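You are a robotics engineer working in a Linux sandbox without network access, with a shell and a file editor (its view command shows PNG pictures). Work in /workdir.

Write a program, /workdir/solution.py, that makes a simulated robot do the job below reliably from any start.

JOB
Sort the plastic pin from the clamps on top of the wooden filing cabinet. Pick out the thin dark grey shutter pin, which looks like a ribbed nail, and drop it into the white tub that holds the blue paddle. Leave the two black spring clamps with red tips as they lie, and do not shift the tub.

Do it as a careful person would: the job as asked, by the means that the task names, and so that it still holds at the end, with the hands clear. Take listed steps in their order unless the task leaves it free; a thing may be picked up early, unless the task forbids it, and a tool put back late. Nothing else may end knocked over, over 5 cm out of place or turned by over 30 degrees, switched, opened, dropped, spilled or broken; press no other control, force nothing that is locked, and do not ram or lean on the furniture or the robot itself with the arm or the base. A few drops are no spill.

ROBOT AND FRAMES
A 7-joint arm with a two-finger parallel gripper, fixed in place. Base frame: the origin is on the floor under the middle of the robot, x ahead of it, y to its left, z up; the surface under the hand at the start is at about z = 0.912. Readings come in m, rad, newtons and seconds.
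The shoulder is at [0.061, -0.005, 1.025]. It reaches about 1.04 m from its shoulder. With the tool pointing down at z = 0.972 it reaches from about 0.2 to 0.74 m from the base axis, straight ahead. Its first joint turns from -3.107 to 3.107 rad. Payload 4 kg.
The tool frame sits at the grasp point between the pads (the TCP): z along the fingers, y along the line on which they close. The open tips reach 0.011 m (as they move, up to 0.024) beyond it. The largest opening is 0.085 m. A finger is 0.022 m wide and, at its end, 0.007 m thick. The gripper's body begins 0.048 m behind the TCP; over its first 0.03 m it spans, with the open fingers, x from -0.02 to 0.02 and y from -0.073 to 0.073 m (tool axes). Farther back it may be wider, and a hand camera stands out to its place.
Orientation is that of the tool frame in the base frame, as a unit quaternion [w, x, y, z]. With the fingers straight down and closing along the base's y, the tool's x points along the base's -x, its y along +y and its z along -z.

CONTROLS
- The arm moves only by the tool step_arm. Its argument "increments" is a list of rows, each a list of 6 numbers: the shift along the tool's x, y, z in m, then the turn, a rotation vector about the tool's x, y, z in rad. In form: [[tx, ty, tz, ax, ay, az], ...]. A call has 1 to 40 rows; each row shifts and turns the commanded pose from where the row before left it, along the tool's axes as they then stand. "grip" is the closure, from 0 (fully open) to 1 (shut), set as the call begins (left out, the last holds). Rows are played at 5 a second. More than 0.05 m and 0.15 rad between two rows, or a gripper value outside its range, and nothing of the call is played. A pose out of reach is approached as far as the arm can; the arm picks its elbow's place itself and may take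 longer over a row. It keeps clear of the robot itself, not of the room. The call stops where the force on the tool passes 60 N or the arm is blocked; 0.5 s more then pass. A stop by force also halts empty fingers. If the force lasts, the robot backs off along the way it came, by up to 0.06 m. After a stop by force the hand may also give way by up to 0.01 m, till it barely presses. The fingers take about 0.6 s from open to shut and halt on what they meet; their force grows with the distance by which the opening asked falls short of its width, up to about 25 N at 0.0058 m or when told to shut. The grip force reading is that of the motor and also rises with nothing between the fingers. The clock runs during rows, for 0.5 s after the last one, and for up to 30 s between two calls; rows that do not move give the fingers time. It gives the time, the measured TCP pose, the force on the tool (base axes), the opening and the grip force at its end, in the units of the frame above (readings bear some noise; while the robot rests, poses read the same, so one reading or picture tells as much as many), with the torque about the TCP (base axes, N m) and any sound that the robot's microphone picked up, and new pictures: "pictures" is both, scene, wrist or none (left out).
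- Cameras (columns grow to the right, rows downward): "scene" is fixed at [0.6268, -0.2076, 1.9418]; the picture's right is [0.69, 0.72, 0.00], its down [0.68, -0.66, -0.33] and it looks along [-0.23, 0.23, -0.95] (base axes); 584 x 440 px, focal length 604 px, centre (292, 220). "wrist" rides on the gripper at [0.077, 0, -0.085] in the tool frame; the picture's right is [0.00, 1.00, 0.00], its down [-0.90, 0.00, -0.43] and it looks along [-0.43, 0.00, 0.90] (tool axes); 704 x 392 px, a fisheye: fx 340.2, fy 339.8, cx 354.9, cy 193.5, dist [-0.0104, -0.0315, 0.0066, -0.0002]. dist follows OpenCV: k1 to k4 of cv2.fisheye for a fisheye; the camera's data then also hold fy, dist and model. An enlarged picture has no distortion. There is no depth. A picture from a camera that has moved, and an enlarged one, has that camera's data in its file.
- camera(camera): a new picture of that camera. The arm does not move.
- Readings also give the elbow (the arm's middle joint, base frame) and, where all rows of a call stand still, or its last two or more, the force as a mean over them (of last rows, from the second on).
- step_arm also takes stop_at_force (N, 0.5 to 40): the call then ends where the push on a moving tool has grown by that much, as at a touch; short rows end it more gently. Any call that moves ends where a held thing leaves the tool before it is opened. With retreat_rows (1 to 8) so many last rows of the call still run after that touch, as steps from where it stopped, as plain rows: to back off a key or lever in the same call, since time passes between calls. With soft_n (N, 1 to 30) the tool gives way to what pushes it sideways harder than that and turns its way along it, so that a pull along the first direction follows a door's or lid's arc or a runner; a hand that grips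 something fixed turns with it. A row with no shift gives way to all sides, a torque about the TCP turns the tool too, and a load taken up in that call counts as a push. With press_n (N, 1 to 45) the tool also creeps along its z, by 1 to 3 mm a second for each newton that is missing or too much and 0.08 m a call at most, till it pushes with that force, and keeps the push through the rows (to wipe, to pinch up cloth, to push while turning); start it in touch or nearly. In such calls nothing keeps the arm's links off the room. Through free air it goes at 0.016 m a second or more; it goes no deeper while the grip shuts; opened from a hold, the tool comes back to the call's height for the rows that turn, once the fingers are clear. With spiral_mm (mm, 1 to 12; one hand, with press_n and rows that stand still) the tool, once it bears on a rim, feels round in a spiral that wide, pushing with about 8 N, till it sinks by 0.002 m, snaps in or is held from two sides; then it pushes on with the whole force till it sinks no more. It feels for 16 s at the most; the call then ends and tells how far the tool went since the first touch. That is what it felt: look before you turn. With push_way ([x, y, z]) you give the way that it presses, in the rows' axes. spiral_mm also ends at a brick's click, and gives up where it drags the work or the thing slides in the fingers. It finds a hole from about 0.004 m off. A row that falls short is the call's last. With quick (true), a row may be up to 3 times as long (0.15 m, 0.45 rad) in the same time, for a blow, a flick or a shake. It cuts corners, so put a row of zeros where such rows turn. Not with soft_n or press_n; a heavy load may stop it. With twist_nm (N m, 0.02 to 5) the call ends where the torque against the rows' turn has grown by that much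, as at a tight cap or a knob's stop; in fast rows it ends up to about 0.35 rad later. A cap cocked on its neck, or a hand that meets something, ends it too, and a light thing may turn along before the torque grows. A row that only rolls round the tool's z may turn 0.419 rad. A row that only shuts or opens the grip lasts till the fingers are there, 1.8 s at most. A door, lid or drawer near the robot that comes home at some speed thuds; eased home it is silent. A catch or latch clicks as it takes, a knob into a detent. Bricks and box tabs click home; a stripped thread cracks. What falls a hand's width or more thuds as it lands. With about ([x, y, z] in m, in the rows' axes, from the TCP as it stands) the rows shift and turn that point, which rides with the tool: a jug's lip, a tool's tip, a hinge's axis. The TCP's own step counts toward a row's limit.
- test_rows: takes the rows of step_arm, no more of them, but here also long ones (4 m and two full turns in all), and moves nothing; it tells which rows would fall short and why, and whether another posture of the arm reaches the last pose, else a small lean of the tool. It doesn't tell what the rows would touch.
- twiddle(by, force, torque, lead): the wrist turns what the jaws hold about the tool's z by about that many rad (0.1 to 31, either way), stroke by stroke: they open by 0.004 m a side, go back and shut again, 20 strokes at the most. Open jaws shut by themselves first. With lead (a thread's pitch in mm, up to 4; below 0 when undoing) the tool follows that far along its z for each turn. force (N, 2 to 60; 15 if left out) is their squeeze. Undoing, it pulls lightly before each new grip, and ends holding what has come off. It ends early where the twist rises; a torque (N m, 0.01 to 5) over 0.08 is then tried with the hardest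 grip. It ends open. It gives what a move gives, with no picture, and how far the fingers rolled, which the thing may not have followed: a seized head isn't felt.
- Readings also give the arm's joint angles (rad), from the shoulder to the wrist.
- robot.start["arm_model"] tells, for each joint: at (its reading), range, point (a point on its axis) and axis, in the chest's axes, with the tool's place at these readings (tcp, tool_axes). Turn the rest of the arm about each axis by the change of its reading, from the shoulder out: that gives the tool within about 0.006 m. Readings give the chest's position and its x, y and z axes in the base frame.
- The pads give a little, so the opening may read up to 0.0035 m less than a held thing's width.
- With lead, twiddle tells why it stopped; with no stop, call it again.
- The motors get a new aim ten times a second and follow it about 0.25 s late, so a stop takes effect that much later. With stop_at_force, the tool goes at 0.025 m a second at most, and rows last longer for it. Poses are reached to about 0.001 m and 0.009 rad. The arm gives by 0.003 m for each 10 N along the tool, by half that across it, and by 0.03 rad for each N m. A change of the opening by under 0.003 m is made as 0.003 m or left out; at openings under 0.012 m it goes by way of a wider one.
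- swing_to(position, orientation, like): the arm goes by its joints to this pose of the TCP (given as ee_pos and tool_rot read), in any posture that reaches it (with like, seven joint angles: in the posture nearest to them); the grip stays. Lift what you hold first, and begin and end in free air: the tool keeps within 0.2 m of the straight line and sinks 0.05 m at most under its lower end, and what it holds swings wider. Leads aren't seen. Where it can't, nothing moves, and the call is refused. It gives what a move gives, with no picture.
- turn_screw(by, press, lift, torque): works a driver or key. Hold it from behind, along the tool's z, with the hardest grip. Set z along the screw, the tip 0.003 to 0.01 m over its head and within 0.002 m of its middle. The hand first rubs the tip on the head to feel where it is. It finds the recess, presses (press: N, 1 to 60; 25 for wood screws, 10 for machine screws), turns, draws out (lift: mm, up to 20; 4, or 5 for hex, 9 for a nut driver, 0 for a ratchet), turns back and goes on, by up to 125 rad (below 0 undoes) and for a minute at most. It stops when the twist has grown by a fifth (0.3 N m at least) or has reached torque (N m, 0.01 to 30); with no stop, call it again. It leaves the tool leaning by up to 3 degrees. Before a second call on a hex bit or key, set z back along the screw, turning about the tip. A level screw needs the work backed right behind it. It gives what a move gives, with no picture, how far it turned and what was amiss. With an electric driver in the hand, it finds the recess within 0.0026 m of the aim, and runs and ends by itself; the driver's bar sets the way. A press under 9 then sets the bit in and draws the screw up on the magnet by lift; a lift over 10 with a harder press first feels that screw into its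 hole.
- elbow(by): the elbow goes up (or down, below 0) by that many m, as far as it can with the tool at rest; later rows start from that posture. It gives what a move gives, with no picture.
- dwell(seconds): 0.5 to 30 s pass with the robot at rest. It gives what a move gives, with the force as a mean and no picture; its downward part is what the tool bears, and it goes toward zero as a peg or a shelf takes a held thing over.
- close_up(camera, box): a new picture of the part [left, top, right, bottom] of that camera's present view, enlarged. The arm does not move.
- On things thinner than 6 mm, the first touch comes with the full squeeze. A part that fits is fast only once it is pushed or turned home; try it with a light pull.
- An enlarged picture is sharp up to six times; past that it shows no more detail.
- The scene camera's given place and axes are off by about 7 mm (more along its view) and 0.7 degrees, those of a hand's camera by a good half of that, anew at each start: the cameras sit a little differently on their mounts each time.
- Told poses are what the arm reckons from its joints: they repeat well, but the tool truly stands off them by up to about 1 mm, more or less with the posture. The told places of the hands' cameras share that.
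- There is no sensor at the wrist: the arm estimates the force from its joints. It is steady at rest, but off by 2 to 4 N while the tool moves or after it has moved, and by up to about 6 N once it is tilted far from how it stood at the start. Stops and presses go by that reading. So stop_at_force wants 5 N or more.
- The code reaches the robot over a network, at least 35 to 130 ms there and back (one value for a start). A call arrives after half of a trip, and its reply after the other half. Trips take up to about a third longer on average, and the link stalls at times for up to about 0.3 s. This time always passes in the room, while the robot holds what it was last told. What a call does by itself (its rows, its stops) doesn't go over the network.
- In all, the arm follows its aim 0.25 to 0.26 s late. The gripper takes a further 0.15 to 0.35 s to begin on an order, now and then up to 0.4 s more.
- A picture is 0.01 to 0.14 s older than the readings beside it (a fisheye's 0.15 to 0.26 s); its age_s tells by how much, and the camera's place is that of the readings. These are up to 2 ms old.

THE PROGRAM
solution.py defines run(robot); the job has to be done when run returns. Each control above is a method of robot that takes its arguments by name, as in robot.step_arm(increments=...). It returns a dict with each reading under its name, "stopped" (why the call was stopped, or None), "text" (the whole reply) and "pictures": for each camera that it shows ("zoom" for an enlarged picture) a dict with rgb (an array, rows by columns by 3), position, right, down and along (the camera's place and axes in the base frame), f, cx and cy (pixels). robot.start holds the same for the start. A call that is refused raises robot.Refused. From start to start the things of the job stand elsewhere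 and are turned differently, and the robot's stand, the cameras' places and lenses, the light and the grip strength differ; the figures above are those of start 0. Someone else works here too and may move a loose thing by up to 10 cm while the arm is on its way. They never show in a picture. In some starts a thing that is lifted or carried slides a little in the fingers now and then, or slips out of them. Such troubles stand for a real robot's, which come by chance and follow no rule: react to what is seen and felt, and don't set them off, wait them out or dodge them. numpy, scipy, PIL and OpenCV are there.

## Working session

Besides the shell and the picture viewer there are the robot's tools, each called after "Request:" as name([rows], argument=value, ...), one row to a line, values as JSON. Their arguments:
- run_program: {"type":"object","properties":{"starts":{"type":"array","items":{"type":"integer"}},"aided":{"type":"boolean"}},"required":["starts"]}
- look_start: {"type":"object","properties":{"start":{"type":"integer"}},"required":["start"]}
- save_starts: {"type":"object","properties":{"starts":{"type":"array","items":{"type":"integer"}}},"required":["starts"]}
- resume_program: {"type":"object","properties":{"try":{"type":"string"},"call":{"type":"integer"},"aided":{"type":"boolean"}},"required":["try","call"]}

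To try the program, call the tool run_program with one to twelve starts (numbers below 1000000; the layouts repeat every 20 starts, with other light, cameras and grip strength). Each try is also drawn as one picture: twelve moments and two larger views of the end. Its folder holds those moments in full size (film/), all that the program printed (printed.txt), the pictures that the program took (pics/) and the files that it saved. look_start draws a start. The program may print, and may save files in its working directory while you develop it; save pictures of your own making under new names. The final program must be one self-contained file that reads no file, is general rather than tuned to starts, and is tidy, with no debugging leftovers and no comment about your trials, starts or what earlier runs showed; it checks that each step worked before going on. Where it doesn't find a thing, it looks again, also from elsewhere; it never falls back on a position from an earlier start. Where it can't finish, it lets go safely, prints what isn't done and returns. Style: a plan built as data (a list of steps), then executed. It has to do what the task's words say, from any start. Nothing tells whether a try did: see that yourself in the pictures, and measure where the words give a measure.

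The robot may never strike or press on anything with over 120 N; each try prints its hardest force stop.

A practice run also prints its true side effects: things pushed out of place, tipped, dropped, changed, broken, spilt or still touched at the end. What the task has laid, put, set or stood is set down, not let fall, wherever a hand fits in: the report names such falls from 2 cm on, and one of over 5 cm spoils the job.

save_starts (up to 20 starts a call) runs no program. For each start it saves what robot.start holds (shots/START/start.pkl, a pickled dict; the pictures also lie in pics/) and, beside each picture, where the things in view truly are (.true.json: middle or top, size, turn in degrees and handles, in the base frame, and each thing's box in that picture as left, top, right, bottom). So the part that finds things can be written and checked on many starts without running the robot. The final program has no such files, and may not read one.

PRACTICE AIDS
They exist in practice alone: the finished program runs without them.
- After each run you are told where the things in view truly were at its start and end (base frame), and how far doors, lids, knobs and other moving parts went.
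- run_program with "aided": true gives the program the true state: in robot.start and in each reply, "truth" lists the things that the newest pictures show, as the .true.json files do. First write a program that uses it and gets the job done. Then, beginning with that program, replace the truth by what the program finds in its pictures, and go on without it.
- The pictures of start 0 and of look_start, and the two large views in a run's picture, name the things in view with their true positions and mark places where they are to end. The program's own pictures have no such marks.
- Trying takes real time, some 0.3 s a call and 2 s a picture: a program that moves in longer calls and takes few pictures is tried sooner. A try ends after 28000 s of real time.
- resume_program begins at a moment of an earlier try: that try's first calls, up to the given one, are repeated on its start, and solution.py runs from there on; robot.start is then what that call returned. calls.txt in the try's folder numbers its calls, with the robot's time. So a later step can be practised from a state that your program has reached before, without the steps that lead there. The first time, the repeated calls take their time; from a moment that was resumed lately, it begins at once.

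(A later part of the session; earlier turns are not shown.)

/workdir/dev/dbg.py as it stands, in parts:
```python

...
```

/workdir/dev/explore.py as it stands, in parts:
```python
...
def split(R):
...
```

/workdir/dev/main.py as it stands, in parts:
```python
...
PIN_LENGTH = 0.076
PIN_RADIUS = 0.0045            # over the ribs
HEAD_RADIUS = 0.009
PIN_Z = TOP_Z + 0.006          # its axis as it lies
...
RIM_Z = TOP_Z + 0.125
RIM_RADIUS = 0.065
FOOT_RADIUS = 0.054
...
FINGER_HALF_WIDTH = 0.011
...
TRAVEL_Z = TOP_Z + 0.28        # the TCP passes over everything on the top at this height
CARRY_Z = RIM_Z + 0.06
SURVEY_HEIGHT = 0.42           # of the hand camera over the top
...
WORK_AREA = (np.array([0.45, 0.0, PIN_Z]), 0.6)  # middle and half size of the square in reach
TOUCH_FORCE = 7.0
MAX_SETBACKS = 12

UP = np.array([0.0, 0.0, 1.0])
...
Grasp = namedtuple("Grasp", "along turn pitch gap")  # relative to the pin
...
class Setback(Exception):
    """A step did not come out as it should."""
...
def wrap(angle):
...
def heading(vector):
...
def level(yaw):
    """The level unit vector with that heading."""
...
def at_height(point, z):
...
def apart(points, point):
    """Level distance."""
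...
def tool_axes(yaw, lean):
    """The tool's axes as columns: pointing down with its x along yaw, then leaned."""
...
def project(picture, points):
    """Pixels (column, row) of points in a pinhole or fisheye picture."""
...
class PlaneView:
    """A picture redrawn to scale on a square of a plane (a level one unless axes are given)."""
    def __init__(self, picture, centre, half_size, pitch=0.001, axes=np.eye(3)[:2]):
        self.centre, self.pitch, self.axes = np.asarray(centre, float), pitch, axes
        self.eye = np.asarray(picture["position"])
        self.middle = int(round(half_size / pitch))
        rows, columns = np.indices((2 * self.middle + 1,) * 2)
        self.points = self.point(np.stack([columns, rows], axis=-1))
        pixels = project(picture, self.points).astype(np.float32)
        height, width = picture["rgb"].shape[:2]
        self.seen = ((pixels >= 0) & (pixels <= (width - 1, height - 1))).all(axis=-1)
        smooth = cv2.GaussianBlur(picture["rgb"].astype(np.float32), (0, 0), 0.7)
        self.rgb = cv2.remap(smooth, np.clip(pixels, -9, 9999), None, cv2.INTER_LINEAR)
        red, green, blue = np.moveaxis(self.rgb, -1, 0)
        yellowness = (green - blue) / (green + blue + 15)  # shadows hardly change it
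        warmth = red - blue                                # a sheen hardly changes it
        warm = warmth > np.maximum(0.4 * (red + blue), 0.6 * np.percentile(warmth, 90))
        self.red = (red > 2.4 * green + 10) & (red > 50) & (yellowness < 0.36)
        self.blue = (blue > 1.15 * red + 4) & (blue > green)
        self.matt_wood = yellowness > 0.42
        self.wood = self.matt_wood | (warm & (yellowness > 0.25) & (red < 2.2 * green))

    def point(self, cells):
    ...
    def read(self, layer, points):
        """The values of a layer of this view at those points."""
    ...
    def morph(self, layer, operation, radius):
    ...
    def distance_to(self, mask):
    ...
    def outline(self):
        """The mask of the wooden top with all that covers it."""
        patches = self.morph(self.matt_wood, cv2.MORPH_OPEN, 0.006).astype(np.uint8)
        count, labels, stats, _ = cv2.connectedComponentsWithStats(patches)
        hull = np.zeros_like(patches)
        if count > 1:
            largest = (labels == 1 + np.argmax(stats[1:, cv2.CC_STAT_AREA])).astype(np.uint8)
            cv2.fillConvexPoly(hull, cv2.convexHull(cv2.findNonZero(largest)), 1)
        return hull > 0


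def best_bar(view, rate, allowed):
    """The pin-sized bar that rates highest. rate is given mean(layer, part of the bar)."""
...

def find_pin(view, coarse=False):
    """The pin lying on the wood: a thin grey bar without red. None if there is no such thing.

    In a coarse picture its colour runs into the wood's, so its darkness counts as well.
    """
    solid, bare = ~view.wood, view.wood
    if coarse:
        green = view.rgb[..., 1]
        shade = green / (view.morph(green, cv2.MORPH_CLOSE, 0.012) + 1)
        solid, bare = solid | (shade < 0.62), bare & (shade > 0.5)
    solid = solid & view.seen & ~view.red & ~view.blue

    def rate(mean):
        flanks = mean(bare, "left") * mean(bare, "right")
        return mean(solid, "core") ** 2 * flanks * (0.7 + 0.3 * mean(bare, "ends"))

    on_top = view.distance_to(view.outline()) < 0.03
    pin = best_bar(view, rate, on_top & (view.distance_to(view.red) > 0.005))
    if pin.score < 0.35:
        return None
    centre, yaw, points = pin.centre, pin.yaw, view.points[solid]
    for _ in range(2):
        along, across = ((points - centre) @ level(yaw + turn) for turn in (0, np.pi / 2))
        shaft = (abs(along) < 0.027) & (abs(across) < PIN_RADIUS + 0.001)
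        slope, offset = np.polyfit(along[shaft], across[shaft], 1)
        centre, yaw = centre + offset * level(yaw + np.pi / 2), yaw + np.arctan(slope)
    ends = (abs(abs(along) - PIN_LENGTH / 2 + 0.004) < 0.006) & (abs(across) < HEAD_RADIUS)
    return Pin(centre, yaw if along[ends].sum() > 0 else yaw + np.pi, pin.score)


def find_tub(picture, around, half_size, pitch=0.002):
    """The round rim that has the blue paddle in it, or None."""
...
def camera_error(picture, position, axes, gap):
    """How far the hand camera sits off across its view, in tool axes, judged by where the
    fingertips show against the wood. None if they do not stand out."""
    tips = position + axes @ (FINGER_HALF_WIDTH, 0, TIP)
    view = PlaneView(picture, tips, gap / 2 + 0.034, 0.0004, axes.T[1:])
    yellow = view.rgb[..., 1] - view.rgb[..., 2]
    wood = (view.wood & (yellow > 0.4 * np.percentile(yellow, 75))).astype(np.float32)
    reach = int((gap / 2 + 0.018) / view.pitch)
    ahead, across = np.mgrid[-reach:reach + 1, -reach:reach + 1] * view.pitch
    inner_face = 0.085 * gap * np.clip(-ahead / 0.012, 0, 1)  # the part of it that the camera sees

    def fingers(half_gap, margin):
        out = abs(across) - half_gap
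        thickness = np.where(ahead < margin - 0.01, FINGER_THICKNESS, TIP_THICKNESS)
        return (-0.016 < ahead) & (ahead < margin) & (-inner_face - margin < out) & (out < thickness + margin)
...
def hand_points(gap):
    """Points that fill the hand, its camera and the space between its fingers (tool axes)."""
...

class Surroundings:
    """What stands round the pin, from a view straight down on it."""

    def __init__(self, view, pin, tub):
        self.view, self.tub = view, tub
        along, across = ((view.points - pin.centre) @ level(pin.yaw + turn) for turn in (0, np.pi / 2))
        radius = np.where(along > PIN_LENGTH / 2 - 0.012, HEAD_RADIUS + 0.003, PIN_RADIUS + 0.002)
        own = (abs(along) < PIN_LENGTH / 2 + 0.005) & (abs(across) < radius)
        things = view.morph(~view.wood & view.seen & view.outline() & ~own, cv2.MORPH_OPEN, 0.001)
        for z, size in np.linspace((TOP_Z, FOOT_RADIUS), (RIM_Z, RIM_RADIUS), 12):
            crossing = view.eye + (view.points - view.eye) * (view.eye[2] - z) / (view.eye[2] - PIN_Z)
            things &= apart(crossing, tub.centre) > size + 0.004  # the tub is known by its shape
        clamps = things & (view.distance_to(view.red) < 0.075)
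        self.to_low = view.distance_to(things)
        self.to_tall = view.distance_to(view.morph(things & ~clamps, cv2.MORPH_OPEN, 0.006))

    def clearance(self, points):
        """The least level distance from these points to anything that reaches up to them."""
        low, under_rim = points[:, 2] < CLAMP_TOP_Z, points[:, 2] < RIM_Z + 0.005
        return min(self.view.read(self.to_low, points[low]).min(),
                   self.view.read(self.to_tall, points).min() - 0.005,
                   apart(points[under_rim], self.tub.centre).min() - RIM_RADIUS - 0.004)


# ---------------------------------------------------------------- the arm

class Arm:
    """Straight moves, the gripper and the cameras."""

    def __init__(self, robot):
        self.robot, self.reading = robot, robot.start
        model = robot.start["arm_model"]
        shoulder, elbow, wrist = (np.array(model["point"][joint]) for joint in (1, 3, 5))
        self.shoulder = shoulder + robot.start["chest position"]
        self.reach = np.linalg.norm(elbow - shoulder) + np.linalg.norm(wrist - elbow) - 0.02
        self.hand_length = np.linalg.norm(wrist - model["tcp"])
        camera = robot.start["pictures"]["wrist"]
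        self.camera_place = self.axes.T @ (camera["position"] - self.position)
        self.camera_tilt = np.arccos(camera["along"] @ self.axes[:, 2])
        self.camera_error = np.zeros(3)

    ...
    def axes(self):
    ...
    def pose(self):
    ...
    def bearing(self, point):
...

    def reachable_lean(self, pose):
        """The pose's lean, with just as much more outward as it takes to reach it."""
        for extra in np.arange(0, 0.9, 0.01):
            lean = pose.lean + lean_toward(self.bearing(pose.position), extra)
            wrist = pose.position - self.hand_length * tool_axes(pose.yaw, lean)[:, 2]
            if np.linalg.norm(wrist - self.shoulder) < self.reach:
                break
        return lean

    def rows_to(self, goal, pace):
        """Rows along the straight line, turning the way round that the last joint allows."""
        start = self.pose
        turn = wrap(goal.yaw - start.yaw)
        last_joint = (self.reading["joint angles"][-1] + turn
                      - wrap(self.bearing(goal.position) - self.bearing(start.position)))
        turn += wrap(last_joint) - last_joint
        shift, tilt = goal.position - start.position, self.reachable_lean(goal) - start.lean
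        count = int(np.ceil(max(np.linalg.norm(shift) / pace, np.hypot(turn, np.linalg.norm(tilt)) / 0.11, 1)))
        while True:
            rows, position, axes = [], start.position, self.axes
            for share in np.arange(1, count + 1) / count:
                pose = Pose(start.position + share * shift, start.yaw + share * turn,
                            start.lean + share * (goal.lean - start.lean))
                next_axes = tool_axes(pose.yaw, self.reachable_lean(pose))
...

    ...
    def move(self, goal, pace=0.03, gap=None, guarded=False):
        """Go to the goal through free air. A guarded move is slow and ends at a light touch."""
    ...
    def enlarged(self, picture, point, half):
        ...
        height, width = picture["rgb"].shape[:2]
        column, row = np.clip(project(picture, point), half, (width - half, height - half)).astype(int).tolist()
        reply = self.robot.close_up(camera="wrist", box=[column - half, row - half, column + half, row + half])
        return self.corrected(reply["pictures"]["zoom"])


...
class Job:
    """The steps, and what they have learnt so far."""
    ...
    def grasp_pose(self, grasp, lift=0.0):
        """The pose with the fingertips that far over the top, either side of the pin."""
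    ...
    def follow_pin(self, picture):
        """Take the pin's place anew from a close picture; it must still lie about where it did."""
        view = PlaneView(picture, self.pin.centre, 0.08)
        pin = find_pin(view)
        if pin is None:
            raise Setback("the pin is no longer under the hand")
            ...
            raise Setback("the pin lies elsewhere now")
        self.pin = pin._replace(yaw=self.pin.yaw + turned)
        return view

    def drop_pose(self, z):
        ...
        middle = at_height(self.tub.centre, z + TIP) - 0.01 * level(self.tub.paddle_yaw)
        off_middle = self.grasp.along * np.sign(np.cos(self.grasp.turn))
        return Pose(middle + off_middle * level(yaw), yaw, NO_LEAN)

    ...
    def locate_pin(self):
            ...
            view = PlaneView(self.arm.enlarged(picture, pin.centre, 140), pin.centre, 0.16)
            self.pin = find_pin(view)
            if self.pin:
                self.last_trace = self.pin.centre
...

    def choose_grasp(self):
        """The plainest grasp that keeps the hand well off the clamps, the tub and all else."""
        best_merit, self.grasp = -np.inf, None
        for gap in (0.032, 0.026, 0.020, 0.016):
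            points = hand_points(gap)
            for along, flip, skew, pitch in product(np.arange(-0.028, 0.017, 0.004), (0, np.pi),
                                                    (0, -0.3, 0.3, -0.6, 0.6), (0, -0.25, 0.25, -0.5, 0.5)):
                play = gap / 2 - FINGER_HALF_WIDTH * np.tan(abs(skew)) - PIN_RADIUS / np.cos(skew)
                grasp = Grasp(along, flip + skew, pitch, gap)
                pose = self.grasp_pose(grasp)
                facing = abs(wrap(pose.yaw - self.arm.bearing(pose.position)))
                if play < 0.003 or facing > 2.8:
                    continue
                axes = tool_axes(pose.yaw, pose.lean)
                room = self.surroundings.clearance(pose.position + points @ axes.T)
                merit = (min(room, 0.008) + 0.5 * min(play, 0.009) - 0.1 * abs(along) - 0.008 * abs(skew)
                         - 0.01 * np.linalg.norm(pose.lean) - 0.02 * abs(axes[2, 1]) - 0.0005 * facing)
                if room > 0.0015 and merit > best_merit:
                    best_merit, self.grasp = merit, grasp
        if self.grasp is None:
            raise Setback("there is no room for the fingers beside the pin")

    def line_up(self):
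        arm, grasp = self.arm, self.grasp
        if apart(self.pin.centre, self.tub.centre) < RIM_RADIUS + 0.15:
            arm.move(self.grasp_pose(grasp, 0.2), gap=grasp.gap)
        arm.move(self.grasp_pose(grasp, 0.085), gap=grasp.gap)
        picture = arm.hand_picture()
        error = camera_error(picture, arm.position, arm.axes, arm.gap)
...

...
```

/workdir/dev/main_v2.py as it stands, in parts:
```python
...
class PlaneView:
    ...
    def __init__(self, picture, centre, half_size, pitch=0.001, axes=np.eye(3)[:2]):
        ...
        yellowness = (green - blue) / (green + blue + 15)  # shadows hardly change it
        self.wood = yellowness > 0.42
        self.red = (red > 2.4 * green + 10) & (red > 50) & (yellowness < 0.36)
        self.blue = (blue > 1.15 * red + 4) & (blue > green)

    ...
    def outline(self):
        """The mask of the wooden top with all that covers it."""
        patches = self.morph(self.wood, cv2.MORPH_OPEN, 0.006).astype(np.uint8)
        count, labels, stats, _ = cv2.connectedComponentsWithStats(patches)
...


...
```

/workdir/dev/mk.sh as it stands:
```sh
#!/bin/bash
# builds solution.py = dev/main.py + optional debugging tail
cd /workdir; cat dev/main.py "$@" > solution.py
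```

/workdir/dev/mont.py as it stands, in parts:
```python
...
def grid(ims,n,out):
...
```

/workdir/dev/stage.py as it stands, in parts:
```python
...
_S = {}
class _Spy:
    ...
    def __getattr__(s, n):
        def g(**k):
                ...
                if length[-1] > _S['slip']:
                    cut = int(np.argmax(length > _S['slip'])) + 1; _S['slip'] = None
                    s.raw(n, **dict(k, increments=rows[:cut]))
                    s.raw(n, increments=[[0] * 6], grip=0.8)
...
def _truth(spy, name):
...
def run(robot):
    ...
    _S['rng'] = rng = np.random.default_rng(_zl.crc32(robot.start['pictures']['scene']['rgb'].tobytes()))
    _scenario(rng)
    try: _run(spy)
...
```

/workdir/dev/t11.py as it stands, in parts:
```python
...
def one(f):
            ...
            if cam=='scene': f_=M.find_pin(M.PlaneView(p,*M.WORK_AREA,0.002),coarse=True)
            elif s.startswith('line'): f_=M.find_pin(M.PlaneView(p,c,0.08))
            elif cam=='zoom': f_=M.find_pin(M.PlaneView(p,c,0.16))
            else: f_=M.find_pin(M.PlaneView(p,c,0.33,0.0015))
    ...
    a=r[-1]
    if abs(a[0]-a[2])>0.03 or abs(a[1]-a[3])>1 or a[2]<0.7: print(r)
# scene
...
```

View /workdir/dev/o.png

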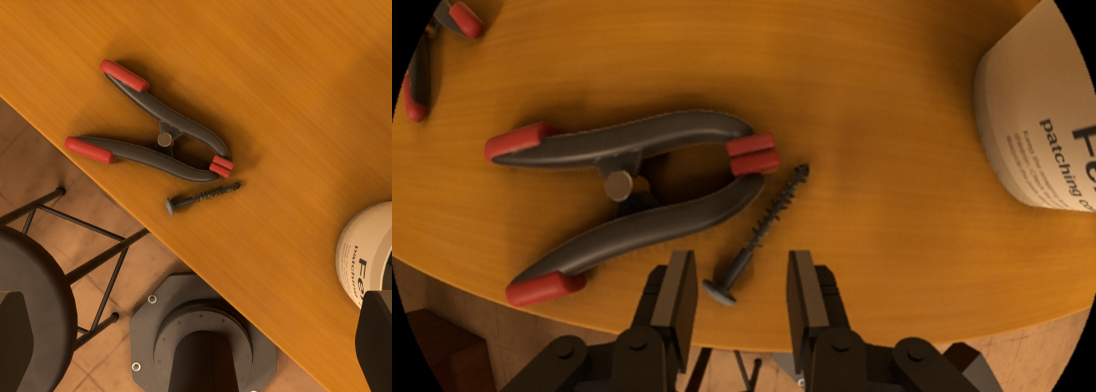

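```bash
cd /workdir; python - <<'E'
s=open('dev/main.py').read()
def rep(a,b):
    global s
    assert s.count(a)==1,(s.count(a),a)
    s=s.replace(a,b)
rep('''        self.reach = np.linalg.norm(elbow - shoulder) + np.linalg.norm(wrist - elbow) - 0.02
        self.hand_length = np.linalg.norm(wrist - model["tcp"])
''','''        self.upper_arm, self.forearm, self.hand = np.linalg.norm(
            [elbow - shoulder, wrist - elbow, model["tcp"] - wrist], axis=1)
        self.wrist_limit = model["range"][5][1]
''')
rep('''    def reachable_lean(self, pose):
''','''    def reaches(self, position, pointing):
        """Whether the arm is long enough for this, and its wrist bends far enough (elbow up)."""
        span = position - self.hand * pointing - self.shoulder
        length = np.linalg.norm(span)
        if length > self.upper_arm + self.forearm - 0.02:
            return False
        cosine = (length ** 2 + self.forearm ** 2 - self.upper_arm ** 2) / (2 * length * self.forearm)
        slope = np.arcsin(span[2] / length) - np.arccos(np.clip(cosine, -1, 1))
        forearm = np.cos(slope) * level(heading(span)) + np.sin(slope) * UP
        return forearm @ pointing > np.cos(self.wrist_limit - 0.04)

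    def reachable_lean(self, pose):
''')
rep('''            wrist = pose.position - self.hand_length * tool_axes(pose.yaw, lean)[:, 2]
            if np.linalg.norm(wrist - self.shoulder) < self.reach:
''','''            if self.reaches(pose.position, tool_axes(pose.yaw, lean)[:, 2]):
''')
rep('''class Surroundings:
''','''def swing_points(pin, along, skew):
    """Points that the pin's ends sweep over as fingers set askew turn it straight."""
    pivot = pin.centre + along * level(pin.yaw)
    ends = np.array([-1, -0.7, -0.4, 0.4, 0.7, 1]) * PIN_LENGTH / 2 - along
    return np.array([pivot + end * level(pin.yaw + share * skew) + side * level(pin.yaw + np.pi / 2)
                     for end in ends for share in (0.5, 1.1) for side in (0, np.sign(end * skew) * HEAD_RADIUS)])


class Surroundings:
''')
rep('''                room = self.surroundings.clearance(pose.position + points @ axes.T)
''','''                swept = np.vstack([pose.position + points @ axes.T, swing_points(self.pin, along, skew)])
                room = self.surroundings.clearance(swept)
''')
rep("np.arange(-0.028, 0.017, 0.004)","np.arange(-0.036, 0.017, 0.004)")
rep("off_middle = self.grasp.along * np.sign","off_middle = 0.75 * self.grasp.along * np.sign")
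rep("CARRY_Z = RIM_Z + 0.06","CARRY_Z = RIM_Z + 0.08")
open('dev/main.py','w').write(s)
E
cat > dev/t16.py <<'E'
import sys,pickle,glob,numpy as np,cv2
sys.path.insert(0,'dev')
from main import *
class R: pass
out=[]
for f in sorted(glob.glob('runs/012_*/log.pkl')):
    L=pickle.load(open(f,'rb')); r=R(); r.start=L[0][3]; a=Arm(r)
    for s,n,k,o,l in L:
        if 'ee_pos' in o:
            a.reading=o; p=a.axes[:,2]
            span = a.position - a.hand * p - a.shoulder; length = np.linalg.norm(span)
            c=(length ** 2 + a.forearm ** 2 - a.upper_arm ** 2) / (2 * length * a.forearm)
            sl=np.arcsin(span[2] / length) - np.arccos(np.clip(c, -1, 1))
            fa=np.cos(sl) * level(heading(span)) + np.sin(sl) * UP
            out.append((np.arccos(fa@p),abs(o['joint angles'][5]),a.reaches(a.position,p),n=='start'))
out=np.array(out); d=out[:,1]-out[:,0]
print(np.percentile(d,[0,5,50,95,100])); print(np.round(out[out[:,1]>1.9][::3],3))
E
python dev/t16.py
```

```text
[-0.16028475 -0.0182125   0.00217846  0.07165021  0.11898897]
[[1.973 1.972 1.    1.   ]
 [2.052 2.056 0.    0.   ]
 [2.045 2.049 0.    0.   ]
 [2.045 2.051 0.    0.   ]
 [2.045 2.049 0.    0.   ]
 [2.048 2.053 0.    0.   ]
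 [1.939 1.939 1.    1.   ]
 [2.05  2.051 0.    0.   ]]
```

```bash
cd /workdir; python - <<'E'
s=open('dev/main.py').read()
def rep(a,b):
    global s
    assert s.count(a)==1,(s.count(a),a)
    s=s.replace(a,b)
a=s.index('def swing_points'); b=s.index('class Surroundings')
s=s[:a]+s[b:]
rep('''        self.view, self.tub = view, tub
''','''        self.view, self.pin, self.tub = view, pin, tub
''')
rep('''                   apart(points[under_rim], self.tub.centre).min() - RIM_RADIUS - 0.004)
''','''                   apart(points[under_rim], self.tub.centre).min() - RIM_RADIUS - 0.004)

    def lets_pin_swing(self, along, skew):
        """Whether the pin's ends stay clear as fingers set askew shut and turn it straight."""
        pivot = self.pin.centre + along * level(self.pin.yaw)
        levers = np.linspace(-PIN_LENGTH / 2, PIN_LENGTH / 2, 13) - along
        points = np.array([pivot + lever * level(self.pin.yaw + share * skew)
                           for lever in levers[abs(levers) > 0.02] for share in (0.7, 1.2)])
        return (self.view.read(self.to_low, points).min() > HEAD_RADIUS
                and apart(points, self.tub.centre).min() > FOOT_RADIUS + HEAD_RADIUS)
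''')
a=s.index('    def choose_grasp'); b=s.index('    def line_up')
s=s[:a]+'''    def choose_grasp(self):
        """The plainest grasp that keeps the hand well off the clamps, the tub and all else."""
        best_merit, self.grasp = -np.inf, None
        hands = {gap: hand_points(gap) for gap in GRASP_GAPS}
        for along, skew in product(GRASP_PLACES, GRASP_SKEWS):
            if skew and not self.surroundings.lets_pin_swing(along, skew):
                continue
            for gap, flip, pitch in product(GRASP_GAPS, (0, np.pi), GRASP_PITCHES):
                play = gap / 2 - FINGER_HALF_WIDTH * np.tan(abs(skew)) - PIN_RADIUS / np.cos(skew)
                grasp = Grasp(along, flip + skew, pitch, gap)
                pose = self.grasp_pose(grasp)
                facing = abs(wrap(pose.yaw - self.arm.bearing(pose.position)))
                if play < 0.003 or facing > 2.8:
                    continue
                axes = tool_axes(pose.yaw, pose.lean)
                room = self.surroundings.clearance(pose.position + hands[gap] @ axes.T)
                merit = (min(room, 0.008) + 0.5 * min(play, 0.009) - 0.1 * abs(along) - 0.008 * abs(skew)
                         - 0.01 * np.linalg.norm(pose.lean) - 0.02 * abs(axes[2, 1]) - 0.0005 * facing)
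                if room > 0.0015 and merit > best_merit:
                    best_merit, self.grasp = merit, grasp
        if self.grasp is None:
            raise Setback("there is no room for the fingers beside the pin")

'''+s[b:]
rep('''TOUCH_FORCE = 7.0
''','''GRASP_PLACES = np.arange(-0.036, 0.017, 0.004)  # from the pin's middle toward its head
GRASP_SKEWS = (0, -0.3, 0.3, -0.6, 0.6)
GRASP_PITCHES = (0, -0.25, 0.25, -0.5, 0.5)
GRASP_GAPS = (0.032, 0.026, 0.020, 0.016)
TOUCH_FORCE = 7.0
''')
open('dev/main.py','w').write(s)
E
cat > dev/t17.py <<'E'
# offline: paint the pin elsewhere (near clamps) in real survey pictures; is it found, is there a grasp?
import sys,pickle,glob,numpy as np,cv2,time
sys.path.insert(0,'dev')
from main import *
from multiprocessing import Pool
cv2.setNumThreads(1)
class R: pass
def one(f):
    L=pickle.load(open(f,'rb')); r=R(); r.start=L[0][3]; job=Job(r)
    z=[o['pictures']['zoom'] for s,n,k,o,l in L if s=='locate the pin' and n=='close_up'][0]
    w=[o['pictures']['wrist'] for s,n,k,o,l in L if s=='locate the pin' and n=='camera' and 'wrist' in o['pictures']][0]
    v0=PlaneView(z,at_height(z['position'],PIN_Z),0.16); pin=find_pin(v0); tub=find_tub(w,pin.centre,0.35)
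    def shape(v,c,yaw,m=0):
        al,ac=((v.points-c)@level(yaw+t) for t in (0,np.pi/2))
        return (abs(al)<PIN_LENGTH/2+m)&(abs(ac)<np.where(al>PIN_LENGTH/2-0.006-2*m,HEAD_RADIUS,0.004)+m)
    rng=np.random.default_rng(len(L)+int(f.split('start')[1].split('/')[0])); res=[]; free=0
    v=PlaneView(z,pin.centre,0.2); old=shape(v,pin.centre,pin.yaw,0.003); base=v.wood|old; things=~base&v.seen&v.outline(); d=v.distance_to(things); inside=v.distance_to(~v.outline())
    for _ in range(60):
        c=pin.centre+rng.uniform(0.03,0.1)*level(rng.uniform(0,7)); yaw=rng.uniform(-np.pi,np.pi); sh=shape(v,c,yaw)
        if d[sh].min()<=0 or inside[sh].min()<0.005: continue
        if d[sh].min()>0.025: free+=1; continue
        v.wood=base&~sh; p=find_pin(v); ok=p is not None and apart(p.centre,c)<0.008; g=None
        if ok:
            job.pin,job.tub=p,tub; job.surroundings=Surroundings(v,p,tub)
            try: job.choose_grasp(); g=job.grasp
            except Setback: pass
        res.append((d[sh].min(),ok,g is not None))
    return f,free,res
fs=sorted(glob.glob('runs/009_*/log.pkl'))+['runs/007_start32/log.pkl','runs/008_start113/log.pkl','runs/008_start115/log.pkl','runs/011_start336/log.pkl']
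t=time.time(); A=Pool(4).map(one,fs); free=sum(a[1] for a in A); res=np.array(sum((a[2] for a in A),[]),float)
print('free',free,'near',len(res),time.time()-t)
for lo,hi in((0,0.003),(0.003,0.006),(0.006,0.012),(0.012,0.026)):
    m=(res[:,0]>lo)&(res[:,0]<=hi); print(lo,hi,m.sum(),'found',res[m,1].sum(),'grasp',res[m,2].sum())
E
OMP_NUM_THREADS=1 timeout 550 python dev/t17.py
```

```text
multiprocessing.pool.RemoteTraceback: 
"""
Traceback (most recent call last):
  File "/workdir/dev/t17.py", line 24, in one
    job.pin,job.tub=p,tub; job.surroundings=Surroundings(v,p,tub)
                                            ~~~~~~~~~~~~^^^^^^^^^
  File "/workdir/dev/main.py", line 337, in __init__
    things &= apart(crossing, tub.centre) > size + 0.004  # the tub is known by its shape
                              ^^^^^^^^^^
AttributeError: 'NoneType' object has no attribute 'centre'
"""

The above exception was the direct cause of the following exception:

Traceback (most recent call last):
  File "/workdir/dev/t17.py", line 30, in <module>
    t=time.time(); A=Pool(4).map(one,fs); free=sum(a[1] for a in A); res=np.array(sum((a[2] for a in A),[]),float)
                     ~~~~~~~~~~~^^^^^^^^
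AttributeError: 'NoneType' object has no attribute 'centre'
```

```bash
cd /workdir; sed -i "s/tub=find_tub(w,pin.centre,0.35)/tub=find_tub(w,pin.centre,0.35) or find_tub(r.start['pictures']['scene'],*WORK_AREA)/" dev/t17.py; OMP_NUM_THREADS=1 timeout 570 python dev/t17.py
```

```text
free 670 near 173 149.38529777526855
0 0.003 16 found 16.0 grasp 14.0
0.003 0.006 16 found 16.0 grasp 15.0
0.006 0.012 49 found 49.0 grasp 46.0
0.012 0.026 92 found 92.0 grasp 92.0
```

```bash
cd /workdir; python - <<'E'
s=open('dev/stage.py').read()
s=s.replace("_S['slip'] = None\n","_S['slip'] = _S['more'].pop(0) if _S.get('more') else None; s.rows = 0\n")
open('dev/stage.py','w').write(s)
E
cat > dev/sc_low.py <<'E'
MAX_SETBACKS = 16
def _scenario(rng):
    if abs(_truth(_S['spy'], 'mangled pin')[0]['centre'][1] - 0.026) < 0.002:
        _S['near'] = [rng.uniform(0.12, 0.2), rng.uniform(0.075, 0.12)]
    else:
        _S['slip'] = rng.uniform(0.01, 0.04); _S['more'] = [rng.uniform(0.02, 0.08), rng.uniform(0.05, 0.15)]
E
sed -i "s/    _scenario(rng)/    _S['spy'] = spy; _scenario(rng)/" dev/stage.py; dev/mk.sh dev/stage.py dev/sc_low.py
```

```text
(no output)
```

Request:
run_program(starts=[340,361,370,372,376,392], aided=true)

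```text
start 340: the program ran to its end; ended at 100 s after 73 calls; force stops 0; side effects: none; picture: runs/013_start340/film.png
truly, at the start (base frame, m): mangled pin middle [0.633, 0.026, 0.918], turned 135.0 degrees; old compound tub middle [0.417, -0.134, 0.975], turned -155.0 degrees; spring clamp middle [0.636, 0.221, 0.925], turned 81.0 degrees; spring clamp middle [0.504, 0.083, 0.924], turned 54.0 degrees; plastic paint paddle middle [0.396, -0.156, 1.002], turned 134.0 degrees; cordless drill middle [0.322, -0.222, 1.023], turned 140.0 degrees
truly, at the end (base frame, m): mangled pin middle [0.443, -0.117, 0.93], turned 35.0 degrees; old compound tub middle [0.417, -0.134, 0.975], turned -155.0 degrees; spring clamp middle [0.636, 0.221, 0.925], turned 81.0 degrees; spring clamp middle [0.504, 0.083, 0.924], turned 54.0 degrees; plastic paint paddle middle [0.396, -0.156, 1.001], turned 134.0 degrees; cordless drill middle [0.322, -0.222, 1.023], turned 140.0 degrees; cordless drill middle [0.275, -0.339, 1.023], turned 127.0 degrees; tape measure middle [0.637, -0.283, 0.945], turned 135.0 degrees
  grasp [-0.     0.     0.     0.032] pin [0.632 0.029] 45 t 8.4
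  slip at r 0.117; lies at r 0.148 z 0.918, off radial 25
carry it to the tub: the arm was STAGED slip
check the hold: the pin has left the fingers
  grasp [-0.032  0.    -0.25   0.026] pin [ 0.519 -0.021] 26 t 35.0
  slip at r 0.101; lies at r 0.126 z 0.918, off radial 60
carry it to the tub: the arm was STAGED slip
check the hold: the pin has left the fingers
  grasp [-0.     3.142  0.5    0.032] pin [ 0.535 -0.083] 85 t 64.2
Done: the pin is in the tub.

start 361: the program ran to its end; ended at 112 s after 79 calls; force stops 0; side effects: none; picture: runs/013_start361/film.png
truly, at the start (base frame, m): mangled pin middle [0.633, -0.045, 0.918], turned 135.0 degrees; old compound tub middle [0.417, -0.205, 0.975], turned -155.0 degrees; spring clamp middle [0.514, -0.064, 0.925], turned 151.0 degrees; spring clamp middle [0.721, -0.129, 0.924], turned 123.0 degrees
truly, at the end (base frame, m): mangled pin middle [0.447, -0.192, 0.932], turned 55.0 degrees; old compound tub middle [0.417, -0.205, 0.975], turned -155.0 degrees; spring clamp middle [0.514, -0.064, 0.925], turned 151.0 degrees; spring clamp middle [0.721, -0.129, 0.924], turned 123.0 degrees; plastic paint paddle middle [0.395, -0.227, 1.002], turned 134.0 degrees; cordless drill middle [0.322, -0.293, 1.023], turned 140.0 degrees; cordless drill middle [0.275, -0.41, 1.023], turned 127.0 degrees; tape measure middle [0.637, -0.353, 0.945], turned 135.0 degrees
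  grasp [0.008 0.    0.    0.032] pin [ 0.636 -0.042] 44 t 8.6
  staged slip in lift the pin at [ 0.638 -0.037  0.951] gap 0.0
lift the pin: the arm was STAGED slip
check the hold: the pin has left the fingers
  grasp [0.008 0.    0.    0.032] pin [ 0.635 -0.042] 45 t 30.3
  staged slip in carry it to the tub at [ 0.639 -0.036  1.018] gap 0.0
carry it to the tub: the arm was STAGED slip
check the hold: the pin has left the fingers
  grasp [0.004 0.    0.    0.032] pin [ 0.638 -0.052] 23 t 53.8
  staged slip in carry it to the tub at [ 0.639 -0.051  1.077] gap 0.0
carry it to the tub: the arm was STAGED slip
check the hold: the pin has left the fingers
  grasp [-0.     0.     0.     0.032] pin [ 0.645 -0.063] 2 t 76.4
Done: the pin is in the tub.

start 370: the program ran to its end; ended at 114 s after 79 calls; force stops 0; side effects: none; picture: runs/013_start370/film.png
truly, at the start (base frame, m): mangled pin middle [0.668, -0.08, 0.918], turned 135.0 degrees; old compound tub middle [0.453, -0.24, 0.975], turned -155.0 degrees; spring clamp middle [0.615, 0.0, 0.925], turned 8.0 degrees; spring clamp middle [0.589, -0.305, 0.924], turned -129.0 degrees; plastic paint paddle middle [0.431, -0.262, 1.002], turned 134.0 degrees; cordless drill middle [0.357, -0.328, 1.023], turned 140.0 degrees; cordless drill middle [0.31, -0.445, 1.023], turned 127.0 degrees
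truly, at the end (base frame, m): mangled pin middle [0.474, -0.218, 0.929], turned 43.0 degrees; old compound tub middle [0.453, -0.24, 0.975], turned -155.0 degrees; spring clamp middle [0.615, 0.0, 0.925], turned 8.0 degrees; spring clamp middle [0.589, -0.305, 0.924], turned -129.0 degrees; plastic paint paddle middle [0.431, -0.262, 1.002], turned 134.0 degrees; cordless drill middle [0.357, -0.328, 1.023], turned 140.0 degrees; cordless drill middle [0.31, -0.445, 1.023], turned 127.0 degrees; tape measure middle [0.672, -0.389, 0.945], turned 135.0 degrees
  grasp [-0.     0.     0.     0.026] pin [ 0.669 -0.079] 44 t 8.2
  staged slip in lift the pin at [ 0.67  -0.079  0.97 ] gap 0.0
lift the pin: the arm was STAGED slip
check the hold: the pin has left the fingers
  grasp [-0.004  0.     0.     0.026] pin [ 0.663 -0.077] 57 t 30.4
  staged slip in carry it to the tub at [ 0.663 -0.078  1.029] gap 0.0
carry it to the tub: the arm was STAGED slip
check the hold: the pin has left the fingers
  grasp [-0.02   0.     0.     0.026] pin [ 0.655 -0.073] 42 t 55.0
  staged slip in carry it to the tub at [ 0.641 -0.085  1.012] gap 0.0
carry it to the tub: the arm was STAGED slip
check the hold: the pin has left the fingers
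  grasp [-0.     0.     0.     0.026] pin [ 0.652 -0.084] 45 t 78.7
Done: the pin is in the tub.

start 372: the program ran to its end; ended at 112 s after 77 calls; force stops 0; side effects: none; picture: runs/013_start372/film.png
truly, at the start (base frame, m): mangled pin middle [0.636, -0.051, 0.918], turned 145.0 degrees; old compound tub middle [0.417, -0.205, 0.975], turned -155.0 degrees; spring clamp middle [0.743, 0.008, 0.925], turned -32.0 degrees; spring clamp middle [0.645, -0.213, 0.924], turned -29.0 degrees; cordless drill middle [0.322, -0.293, 1.023], turned 140.0 degrees; plastic paint paddle middle [0.396, -0.227, 1.002], turned 134.0 degrees; cordless drill middle [0.275, -0.41, 1.023], turned 127.0 degrees
truly, at the end (base frame, m): mangled pin middle [0.431, -0.176, 0.931], turned 65.0 degrees; old compound tub middle [0.417, -0.205, 0.975], turned -155.0 degrees; spring clamp middle [0.743, 0.008, 0.925], turned -32.0 degrees; spring clamp middle [0.645, -0.213, 0.924], turned -29.0 degrees; plastic paint paddle middle [0.395, -0.227, 1.002], turned 134.0 degrees; cordless drill middle [0.322, -0.293, 1.023], turned 140.0 degrees; cordless drill middle [0.275, -0.41, 1.023], turned 127.0 degrees; tape measure middle [0.637, -0.353, 0.945], turned 135.0 degrees
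  grasp [-0.     0.     0.     0.032] pin [ 0.637 -0.047] 40 t 8.4
  staged slip in lift the pin at [ 0.639 -0.049  0.949] gap 0.0
lift the pin: the arm was STAGED slip
check the hold: the pin has left the fingers
  grasp [-0.     0.     0.     0.032] pin [ 0.638 -0.049] 41 t 29.3
  staged slip in lift the pin at [ 0.638 -0.049  0.97 ] gap 0.0
lift the pin: the arm was STAGED slip
check the hold: the pin has left the fingers
  grasp [-0.     0.     0.     0.032] pin [ 0.639 -0.049] 46 t 50.7
  staged slip in carry it to the tub at [ 0.637 -0.047  1.064] gap 0.0
carry it to the tub: the arm was STAGED slip
check the hold: the pin has left the fingers
  grasp [-0.     0.     0.     0.032] pin [ 0.654 -0.058] 68 t 74.6
Done: the pin is in the tub.

start 376: the program ran to its end; ended at 112 s after 81 calls; force stops 0; side effects: none; picture: runs/013_start376/film.png
truly, at the start (base frame, m): mangled pin middle [0.633, -0.045, 0.918], turned 135.0 degrees; old compound tub middle [0.417, -0.205, 0.975], turned -155.0 degrees; spring clamp middle [0.834, -0.145, 0.925], turned 46.0 degrees; spring clamp middle [0.669, 0.062, 0.924], turned 118.0 degrees; cordless drill middle [0.322, -0.293, 1.023], turned 140.0 degrees; cordless drill middle [0.275, -0.41, 1.023], turned 127.0 degrees; plastic paint paddle middle [0.396, -0.227, 1.002], turned 134.0 degrees
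truly, at the end (base frame, m): mangled pin middle [0.448, -0.196, 0.931], turned -164.0 degrees; old compound tub middle [0.417, -0.205, 0.975], turned -155.0 degrees; spring clamp middle [0.834, -0.145, 0.925], turned 46.0 degrees; spring clamp middle [0.669, 0.062, 0.924], turned 118.0 degrees; plastic paint paddle middle [0.395, -0.227, 1.002], turned 134.0 degrees; cordless drill middle [0.322, -0.293, 1.023], turned 140.0 degrees; cordless drill middle [0.275, -0.41, 1.023], turned 127.0 degrees; tape measure middle [0.637, -0.353, 0.945], turned 135.0 degrees
  grasp [-0.     0.     0.     0.032] pin [ 0.636 -0.043] 44 t 8.3
  staged slip in lift the pin at [ 0.636 -0.04   0.97 ] gap 0.0
lift the pin: the arm was STAGED slip
check the hold: the pin has left the fingers
  grasp [-0.     0.     0.     0.032] pin [ 0.635 -0.04 ] 43 t 30.0
  staged slip in carry it to the tub at [ 0.631 -0.039  1.012] gap 0.0
carry it to the tub: the arm was STAGED slip
check the hold: the pin has left the fingers
  grasp [-0.     0.     0.     0.032] pin [ 0.64  -0.051] 59 t 52.6
  staged slip in carry it to the tub at [ 0.636 -0.048  1.047] gap 0.0
carry it to the tub: the arm was STAGED slip
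check the hold: the pin has left the fingers
  grasp [-0.     0.     0.     0.032] pin [ 0.663 -0.108] 356 t 78.7
Done: the pin is in the tub.

start 392: the program ran to its end; ended at 106 s after 79 calls; force stops 0; side effects: none; picture: runs/013_start392/film.png
truly, at the start (base frame, m): mangled pin middle [0.636, -0.051, 0.918], turned 145.0 degrees; old compound tub middle [0.417, -0.205, 0.975], turned -155.0 degrees; spring clamp middle [0.743, 0.008, 0.925], turned -32.0 degrees; spring clamp middle [0.645, -0.213, 0.924], turned -29.0 degrees; plastic paint paddle middle [0.396, -0.227, 1.002], turned 134.0 degrees
truly, at the end (base frame, m): mangled pin middle [0.428, -0.175, 0.931], turned 51.0 degrees; old compound tub middle [0.417, -0.205, 0.975], turned -155.0 degrees; spring clamp middle [0.743, 0.008, 0.925], turned -32.0 degrees; spring clamp middle [0.645, -0.213, 0.924], turned -29.0 degrees; plastic paint paddle middle [0.396, -0.227, 1.002], turned 135.0 degrees; cordless drill middle [0.322, -0.293, 1.023], turned 140.0 degrees; cordless drill middle [0.275, -0.41, 1.023], turned 127.0 degrees; tape measure middle [0.637, -0.353, 0.945], turned 135.0 degrees
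  grasp [-0.     0.     0.     0.032] pin [ 0.631 -0.057] 40 t 8.4
  staged slip in lift the pin at [ 0.637 -0.05   0.964] gap 0.0
lift the pin: the arm was STAGED slip
check the hold: the pin has left the fingers
  grasp [-0.     0.     0.     0.032] pin [ 0.629 -0.044] 48 t 28.9
  staged slip in carry it to the tub at [ 0.628 -0.043  1.017] gap 0.0
carry it to the tub: the arm was STAGED slip
check the hold: the pin has left the fingers
  grasp [-0.     0.     0.     0.032] pin [ 0.63  -0.047] 40 t 51.0
  staged slip in carry it to the tub at [ 0.63  -0.044  0.997] gap 0.0
carry it to the tub: the arm was STAGED slip
check the hold: the pin has left the fingers
  grasp [-0.     0.     0.     0.032] pin [ 0.649 -0.054] 32 t 72.8
Done: the pin is in the tub.
```

```bash
cd /workdir; python - <<'E'
s=open('dev/main.py').read()
def rep(a,b):
    global s
    assert s.count(a)==1,(s.count(a),a)
    s=s.replace(a,b)
rep('''        if apart(self.pin.centre, self.tub.centre) < RIM_RADIUS + 0.15:
            arm.move(self.grasp_pose(grasp, 0.2), gap=grasp.gap)
        arm.move(self.grasp_pose(grasp, 0.085), gap=grasp.gap)
''','''        arm.move(self.grasp_pose(grasp, 0.23), gap=grasp.gap)
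        arm.move(self.grasp_pose(grasp, 0.085))
''')
rep('''    def line_up(self):
''','''    def line_up(self):
        """Turn the hand high up, then come down in stages, taking the pin's place anew at each."""
''')
rep('''        view = PlaneView(picture, self.pin.centre, 0.08)
        pin = find_pin(view)
''','''        pin = find_pin(PlaneView(picture, self.pin.centre, 0.08))
''')
rep('''        self.pin = pin._replace(yaw=self.pin.yaw + turned)
        return view
''','''        self.pin = pin._replace(yaw=self.pin.yaw + turned)
''')
rep("MAX_SETBACKS = 12","MAX_SETBACKS = 16")
open('dev/main.py','w').write(s)
E
cat > dev/t18.py <<'E'
import sys,pickle,glob,numpy as np,cv2
sys.path.insert(0,'dev')
import main as M
from main import *
from multiprocessing import Pool
cv2.setNumThreads(1)
bb=M.best_bar; last=[0]
def spy(*a):
    last[0]=bb(*a); return last[0]
M.best_bar=spy
def one(f):
    L=pickle.load(open(f,'rb')); out=[]; seen=0
    for i,(s,n,k,o,l) in enumerate(L):
        if n!='camera' or s not in('confirm','locate the pin'): continue
        t=[t for t in o.get('truth',[]) if t['name']=='mangled pin']; tb=[t for t in o.get('truth',[]) if 'tub' in t['name']]
        if 'truth' in o:
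            if t and not(tb and apart(t[0]['centre'],np.array(tb[0]['centre']))<0.05): continue
        elif s!='confirm': continue
        seen+=1
        if seen>8: break
        cam,p=list(o['pictures'].items())[0]
        if cam=='scene': find_pin(PlaneView(p,*WORK_AREA,0.002),coarse=True)
        else: find_pin(PlaneView(p,at_height(p['position'],PIN_Z),0.33,0.0015))
        out.append((round(last[0].score,2),cam,f.split('/')[1],i,np.round(last[0].centre[:2],2).tolist()))
    return out
R=sum(Pool(4).map(one,[f for f in sorted(glob.glob('runs/0*/log.pkl')) if int(f[5:8])>=7]),[])
print(len(R)); [print(r) for r in sorted(R)[::-1][:8]]
E
OMP_NUM_THREADS=1 python dev/t18.py; awk 'length>110{print FILENAME": "FNR": "length}' dev/main.py; python -m pyflakes dev/main.py 2>&1 | head
```

```text
77
(0.5, 'wrist', '010_start308', 29, [0.51, -0.17])
(0.5, 'wrist', '010_start303', 43, [0.47, -0.12])
(0.46, 'wrist', '010_start303', 51, [0.65, 0.24])
(0.44, 'wrist', '012_start341', 61, [0.47, -0.23])
(0.42, 'wrist', '012_start341', 52, [0.47, -0.21])
(0.33, 'wrist', '010_start303', 47, [0.98, 0.21])
(0.33, 'scene', '012_start341', 50, [0.15, -0.25])
(0.32, 'scene', '010_start308', 27, [0.26, -0.14])
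dev/main.py: 426: 111
dev/main.py: 489: 112
dev/main.py: 490: 111
python3.13: No module named pyflakes
```

```bash
cd /workdir; cat > dev/t19.py <<'E'
import sys,pickle,glob,numpy as np,cv2
sys.path.insert(0,'dev')
from main import *
from mont import grid
a=[];b=[]
for r,i,c in (('010_start308',29,[.51,-.17]),('010_start303',43,[.47,-.12]),('010_start303',51,[.65,.24]),('012_start341',61,[.47,-.23]),('010_start303',47,[.98,.21]),('012_start341',50,[.15,-.25])):
    p=list(pickle.load(open(f'runs/{r}/log.pkl','rb'))[i][3]['pictures'].values())[0]
    v=PlaneView(p,at_height(p['position'],PIN_Z),0.33,0.0015) if 'dist' in p else PlaneView(p,*WORK_AREA,0.002)
    w=PlaneView(p,at_height(c,PIN_Z),0.11)
    a.append(w.rgb[...,::-1].astype(np.uint8)); m=lambda L:v.read(L,w.points)
    b.append(np.dstack([m(v.matt_wood)*255,m(v.wood)*160,m(v.seen)*60]).astype(np.uint8))
grid(a+b,6,'dev/o.png')
E
python dev/t19.py
```

```text
(no output)
```

View /workdir/dev/o.png

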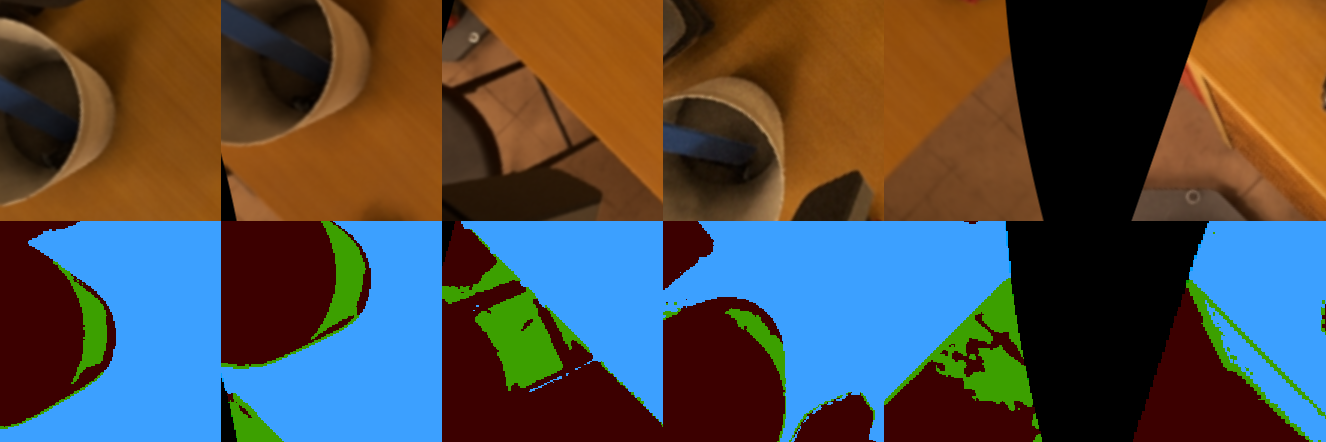

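```bash
cd /workdir; python - <<'E'
s=open('dev/main.py').read()
def rep(a,b):
    global s
    assert s.count(a)==1,(s.count(a),a)
    s=s.replace(a,b)
rep('''        self.matt_wood = yellowness > 0.42
        self.wood = self.matt_wood | (warm & (yellowness > 0.25) & (red < 2.2 * green))
''','''        self.wood = yellowness > 0.42
        self.maybe_wood = self.wood | (warm & (yellowness > 0.25) & (red < 2.2 * green))
''')
rep("self.morph(self.matt_wood,","self.morph(self.wood,")
rep('''def find_pin(view, coarse=False):''','''def find_pin(view, coarse=False, expected=False):''')
rep('''so its darkness counts as well.
    """
    solid, bare = ~view.wood, view.wood
''','''so its darkness counts as well.
    If it is expected in the view's middle, it is sought only there, and a sheen is allowed for.
    """
    if expected:
        bare, where = view.maybe_wood, apart(view.points, view.centre) < 0.03
    else:
        bare, where = view.wood, view.outline()
    solid = ~bare
''')
rep('''    on_top = view.distance_to(view.outline()) < 0.03
    pin = best_bar(view, rate, on_top & (view.distance_to(view.red) > 0.005))
''','''    pin = best_bar(view, rate, where & (view.distance_to(view.red) > 0.005))
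''')
rep("wood = (view.wood & (yellow >","wood = (view.maybe_wood & (yellow >")
rep("things = view.morph(~view.wood & view.seen","things = view.morph(~view.maybe_wood & view.seen")
rep('''        pin = find_pin(PlaneView(picture, self.pin.centre, 0.08))
''','''        pin = find_pin(PlaneView(picture, self.pin.centre, 0.08), expected=True)
''')
rep("            self.pin = find_pin(view)\n","            self.pin = find_pin(view, expected=True)\n")
rep('''        count = int(np.ceil(max(np.linalg.norm(shift) / pace, np.hypot(turn, np.linalg.norm(tilt)) / 0.11, 1)))
''','''        count = int(np.ceil(max(np.linalg.norm(shift) / pace, np.linalg.norm([turn, *tilt]) / 0.11, 1)))
''')
rep('''        column, row = np.clip(project(picture, point), half, (width - half, height - half)).astype(int).tolist()
        reply = self.robot.close_up(camera="wrist", box=[column - half, row - half, column + half, row + half])
''','''        middle = np.clip(project(picture, point), half, (width - half, height - half)).astype(int)
        reply = self.robot.close_up(camera="wrist", box=np.append(middle - half, middle + half).tolist())
''')
open('dev/main.py','w').write(s)
s=open('dev/t11.py').read()
s=s[:s.index('# scene')]
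s=s.replace("M.find_pin(M.PlaneView(p,c,0.08))","M.find_pin(M.PlaneView(p,c,0.08),**({'expected':True} if M is N else {}))").replace("M.find_pin(M.PlaneView(p,c,0.16))","M.find_pin(M.PlaneView(p,c,0.16),**({'expected':True} if M is N else {}))").replace("01[01]_","01[013]_").replace("if abs(a[0]-a[2])>0.03 or abs(a[1]-a[3])>1 or a[2]<0.7","if r[3]!='scene' and (a[0]-a[2]>0.05 or a[3]-a[1]>2.5 or a[2]<0.7)")
open('dev/t11.py','w').write(s)
E
OMP_NUM_THREADS=1 python dev/t18.py | head -5; OMP_NUM_THREADS=1 python dev/t11.py; dev/mk.sh dev/dbg.py
```

```text
77
(0.44, 'scene', '012_start341', 50, [0.66, 0.23])
(0.2, 'wrist', '010_start303', 49, [0.68, -0.34])
(0.2, 'scene', '010_start308', 27, [0.51, 0.11])
(0.16, 'wrist', '010_start303', 43, [0.58, 0.15])
264
('010_start301', 32, 'line u', 'wrist', [0, 0, 0.54, 5.0])
('010_start301', 39, 'line u', 'wrist', [0, 0, 0.57, 5.9])
('010_start301', 46, 'line u', 'wrist', [0, 0, 0.62, 5.9])
('010_start301', 53, 'line u', 'wrist', [0, 0, 0.63, 6.8])
('010_start301', 60, 'line u', 'wrist', [0.37, 5.0, 0.65, 4.8])
('010_start301', 62, 'line u', 'wrist', [0, 0, 0.53, 11.4])
('011_start322', 23, 'line u', 'wrist', [0, 0, 0, 0])
('011_start336', 31, 'line u', 'wrist', [0.61, 0.7, 0.64, 1.5])
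('013_start340', 25, 'locate', 'wrist', [0, 0, 0, 0])
('013_start340', 26, 'locate', 'zoom', [0.42, 3.1, 0.42, 3.2])
('013_start340', 29, 'line u', 'wrist', [0, 0, 0.36, 3.2])
('013_start340', 31, 'line u', 'wrist', [0, 0, 0.35, 5.4])
```

```bash
cd /workdir; cat > dev/t20.py <<'E'
import sys,pickle,glob,numpy as np,cv2
sys.path.insert(0,'dev')
from main import *
from mont import grid
L=pickle.load(open('runs/013_start340/log.pkl','rb')); a=[];b=[]
for i in (25,26,29,31):
    o=L[i][3]; p=list(o['pictures'].values())[0]; c=[t['centre'] for t in o['truth'] if 'pin' in t['name']][0]
    v=PlaneView(p,at_height(c,PIN_Z),0.08,0.0007)
    a.append(v.rgb[...,::-1].astype(np.uint8)); b.append(np.dstack([v.wood*255,v.maybe_wood*160,v.red*255]).astype(np.uint8))
grid(a+b,4,'dev/o.png')
E
python dev/t20.py
```

```text
(no output)
```

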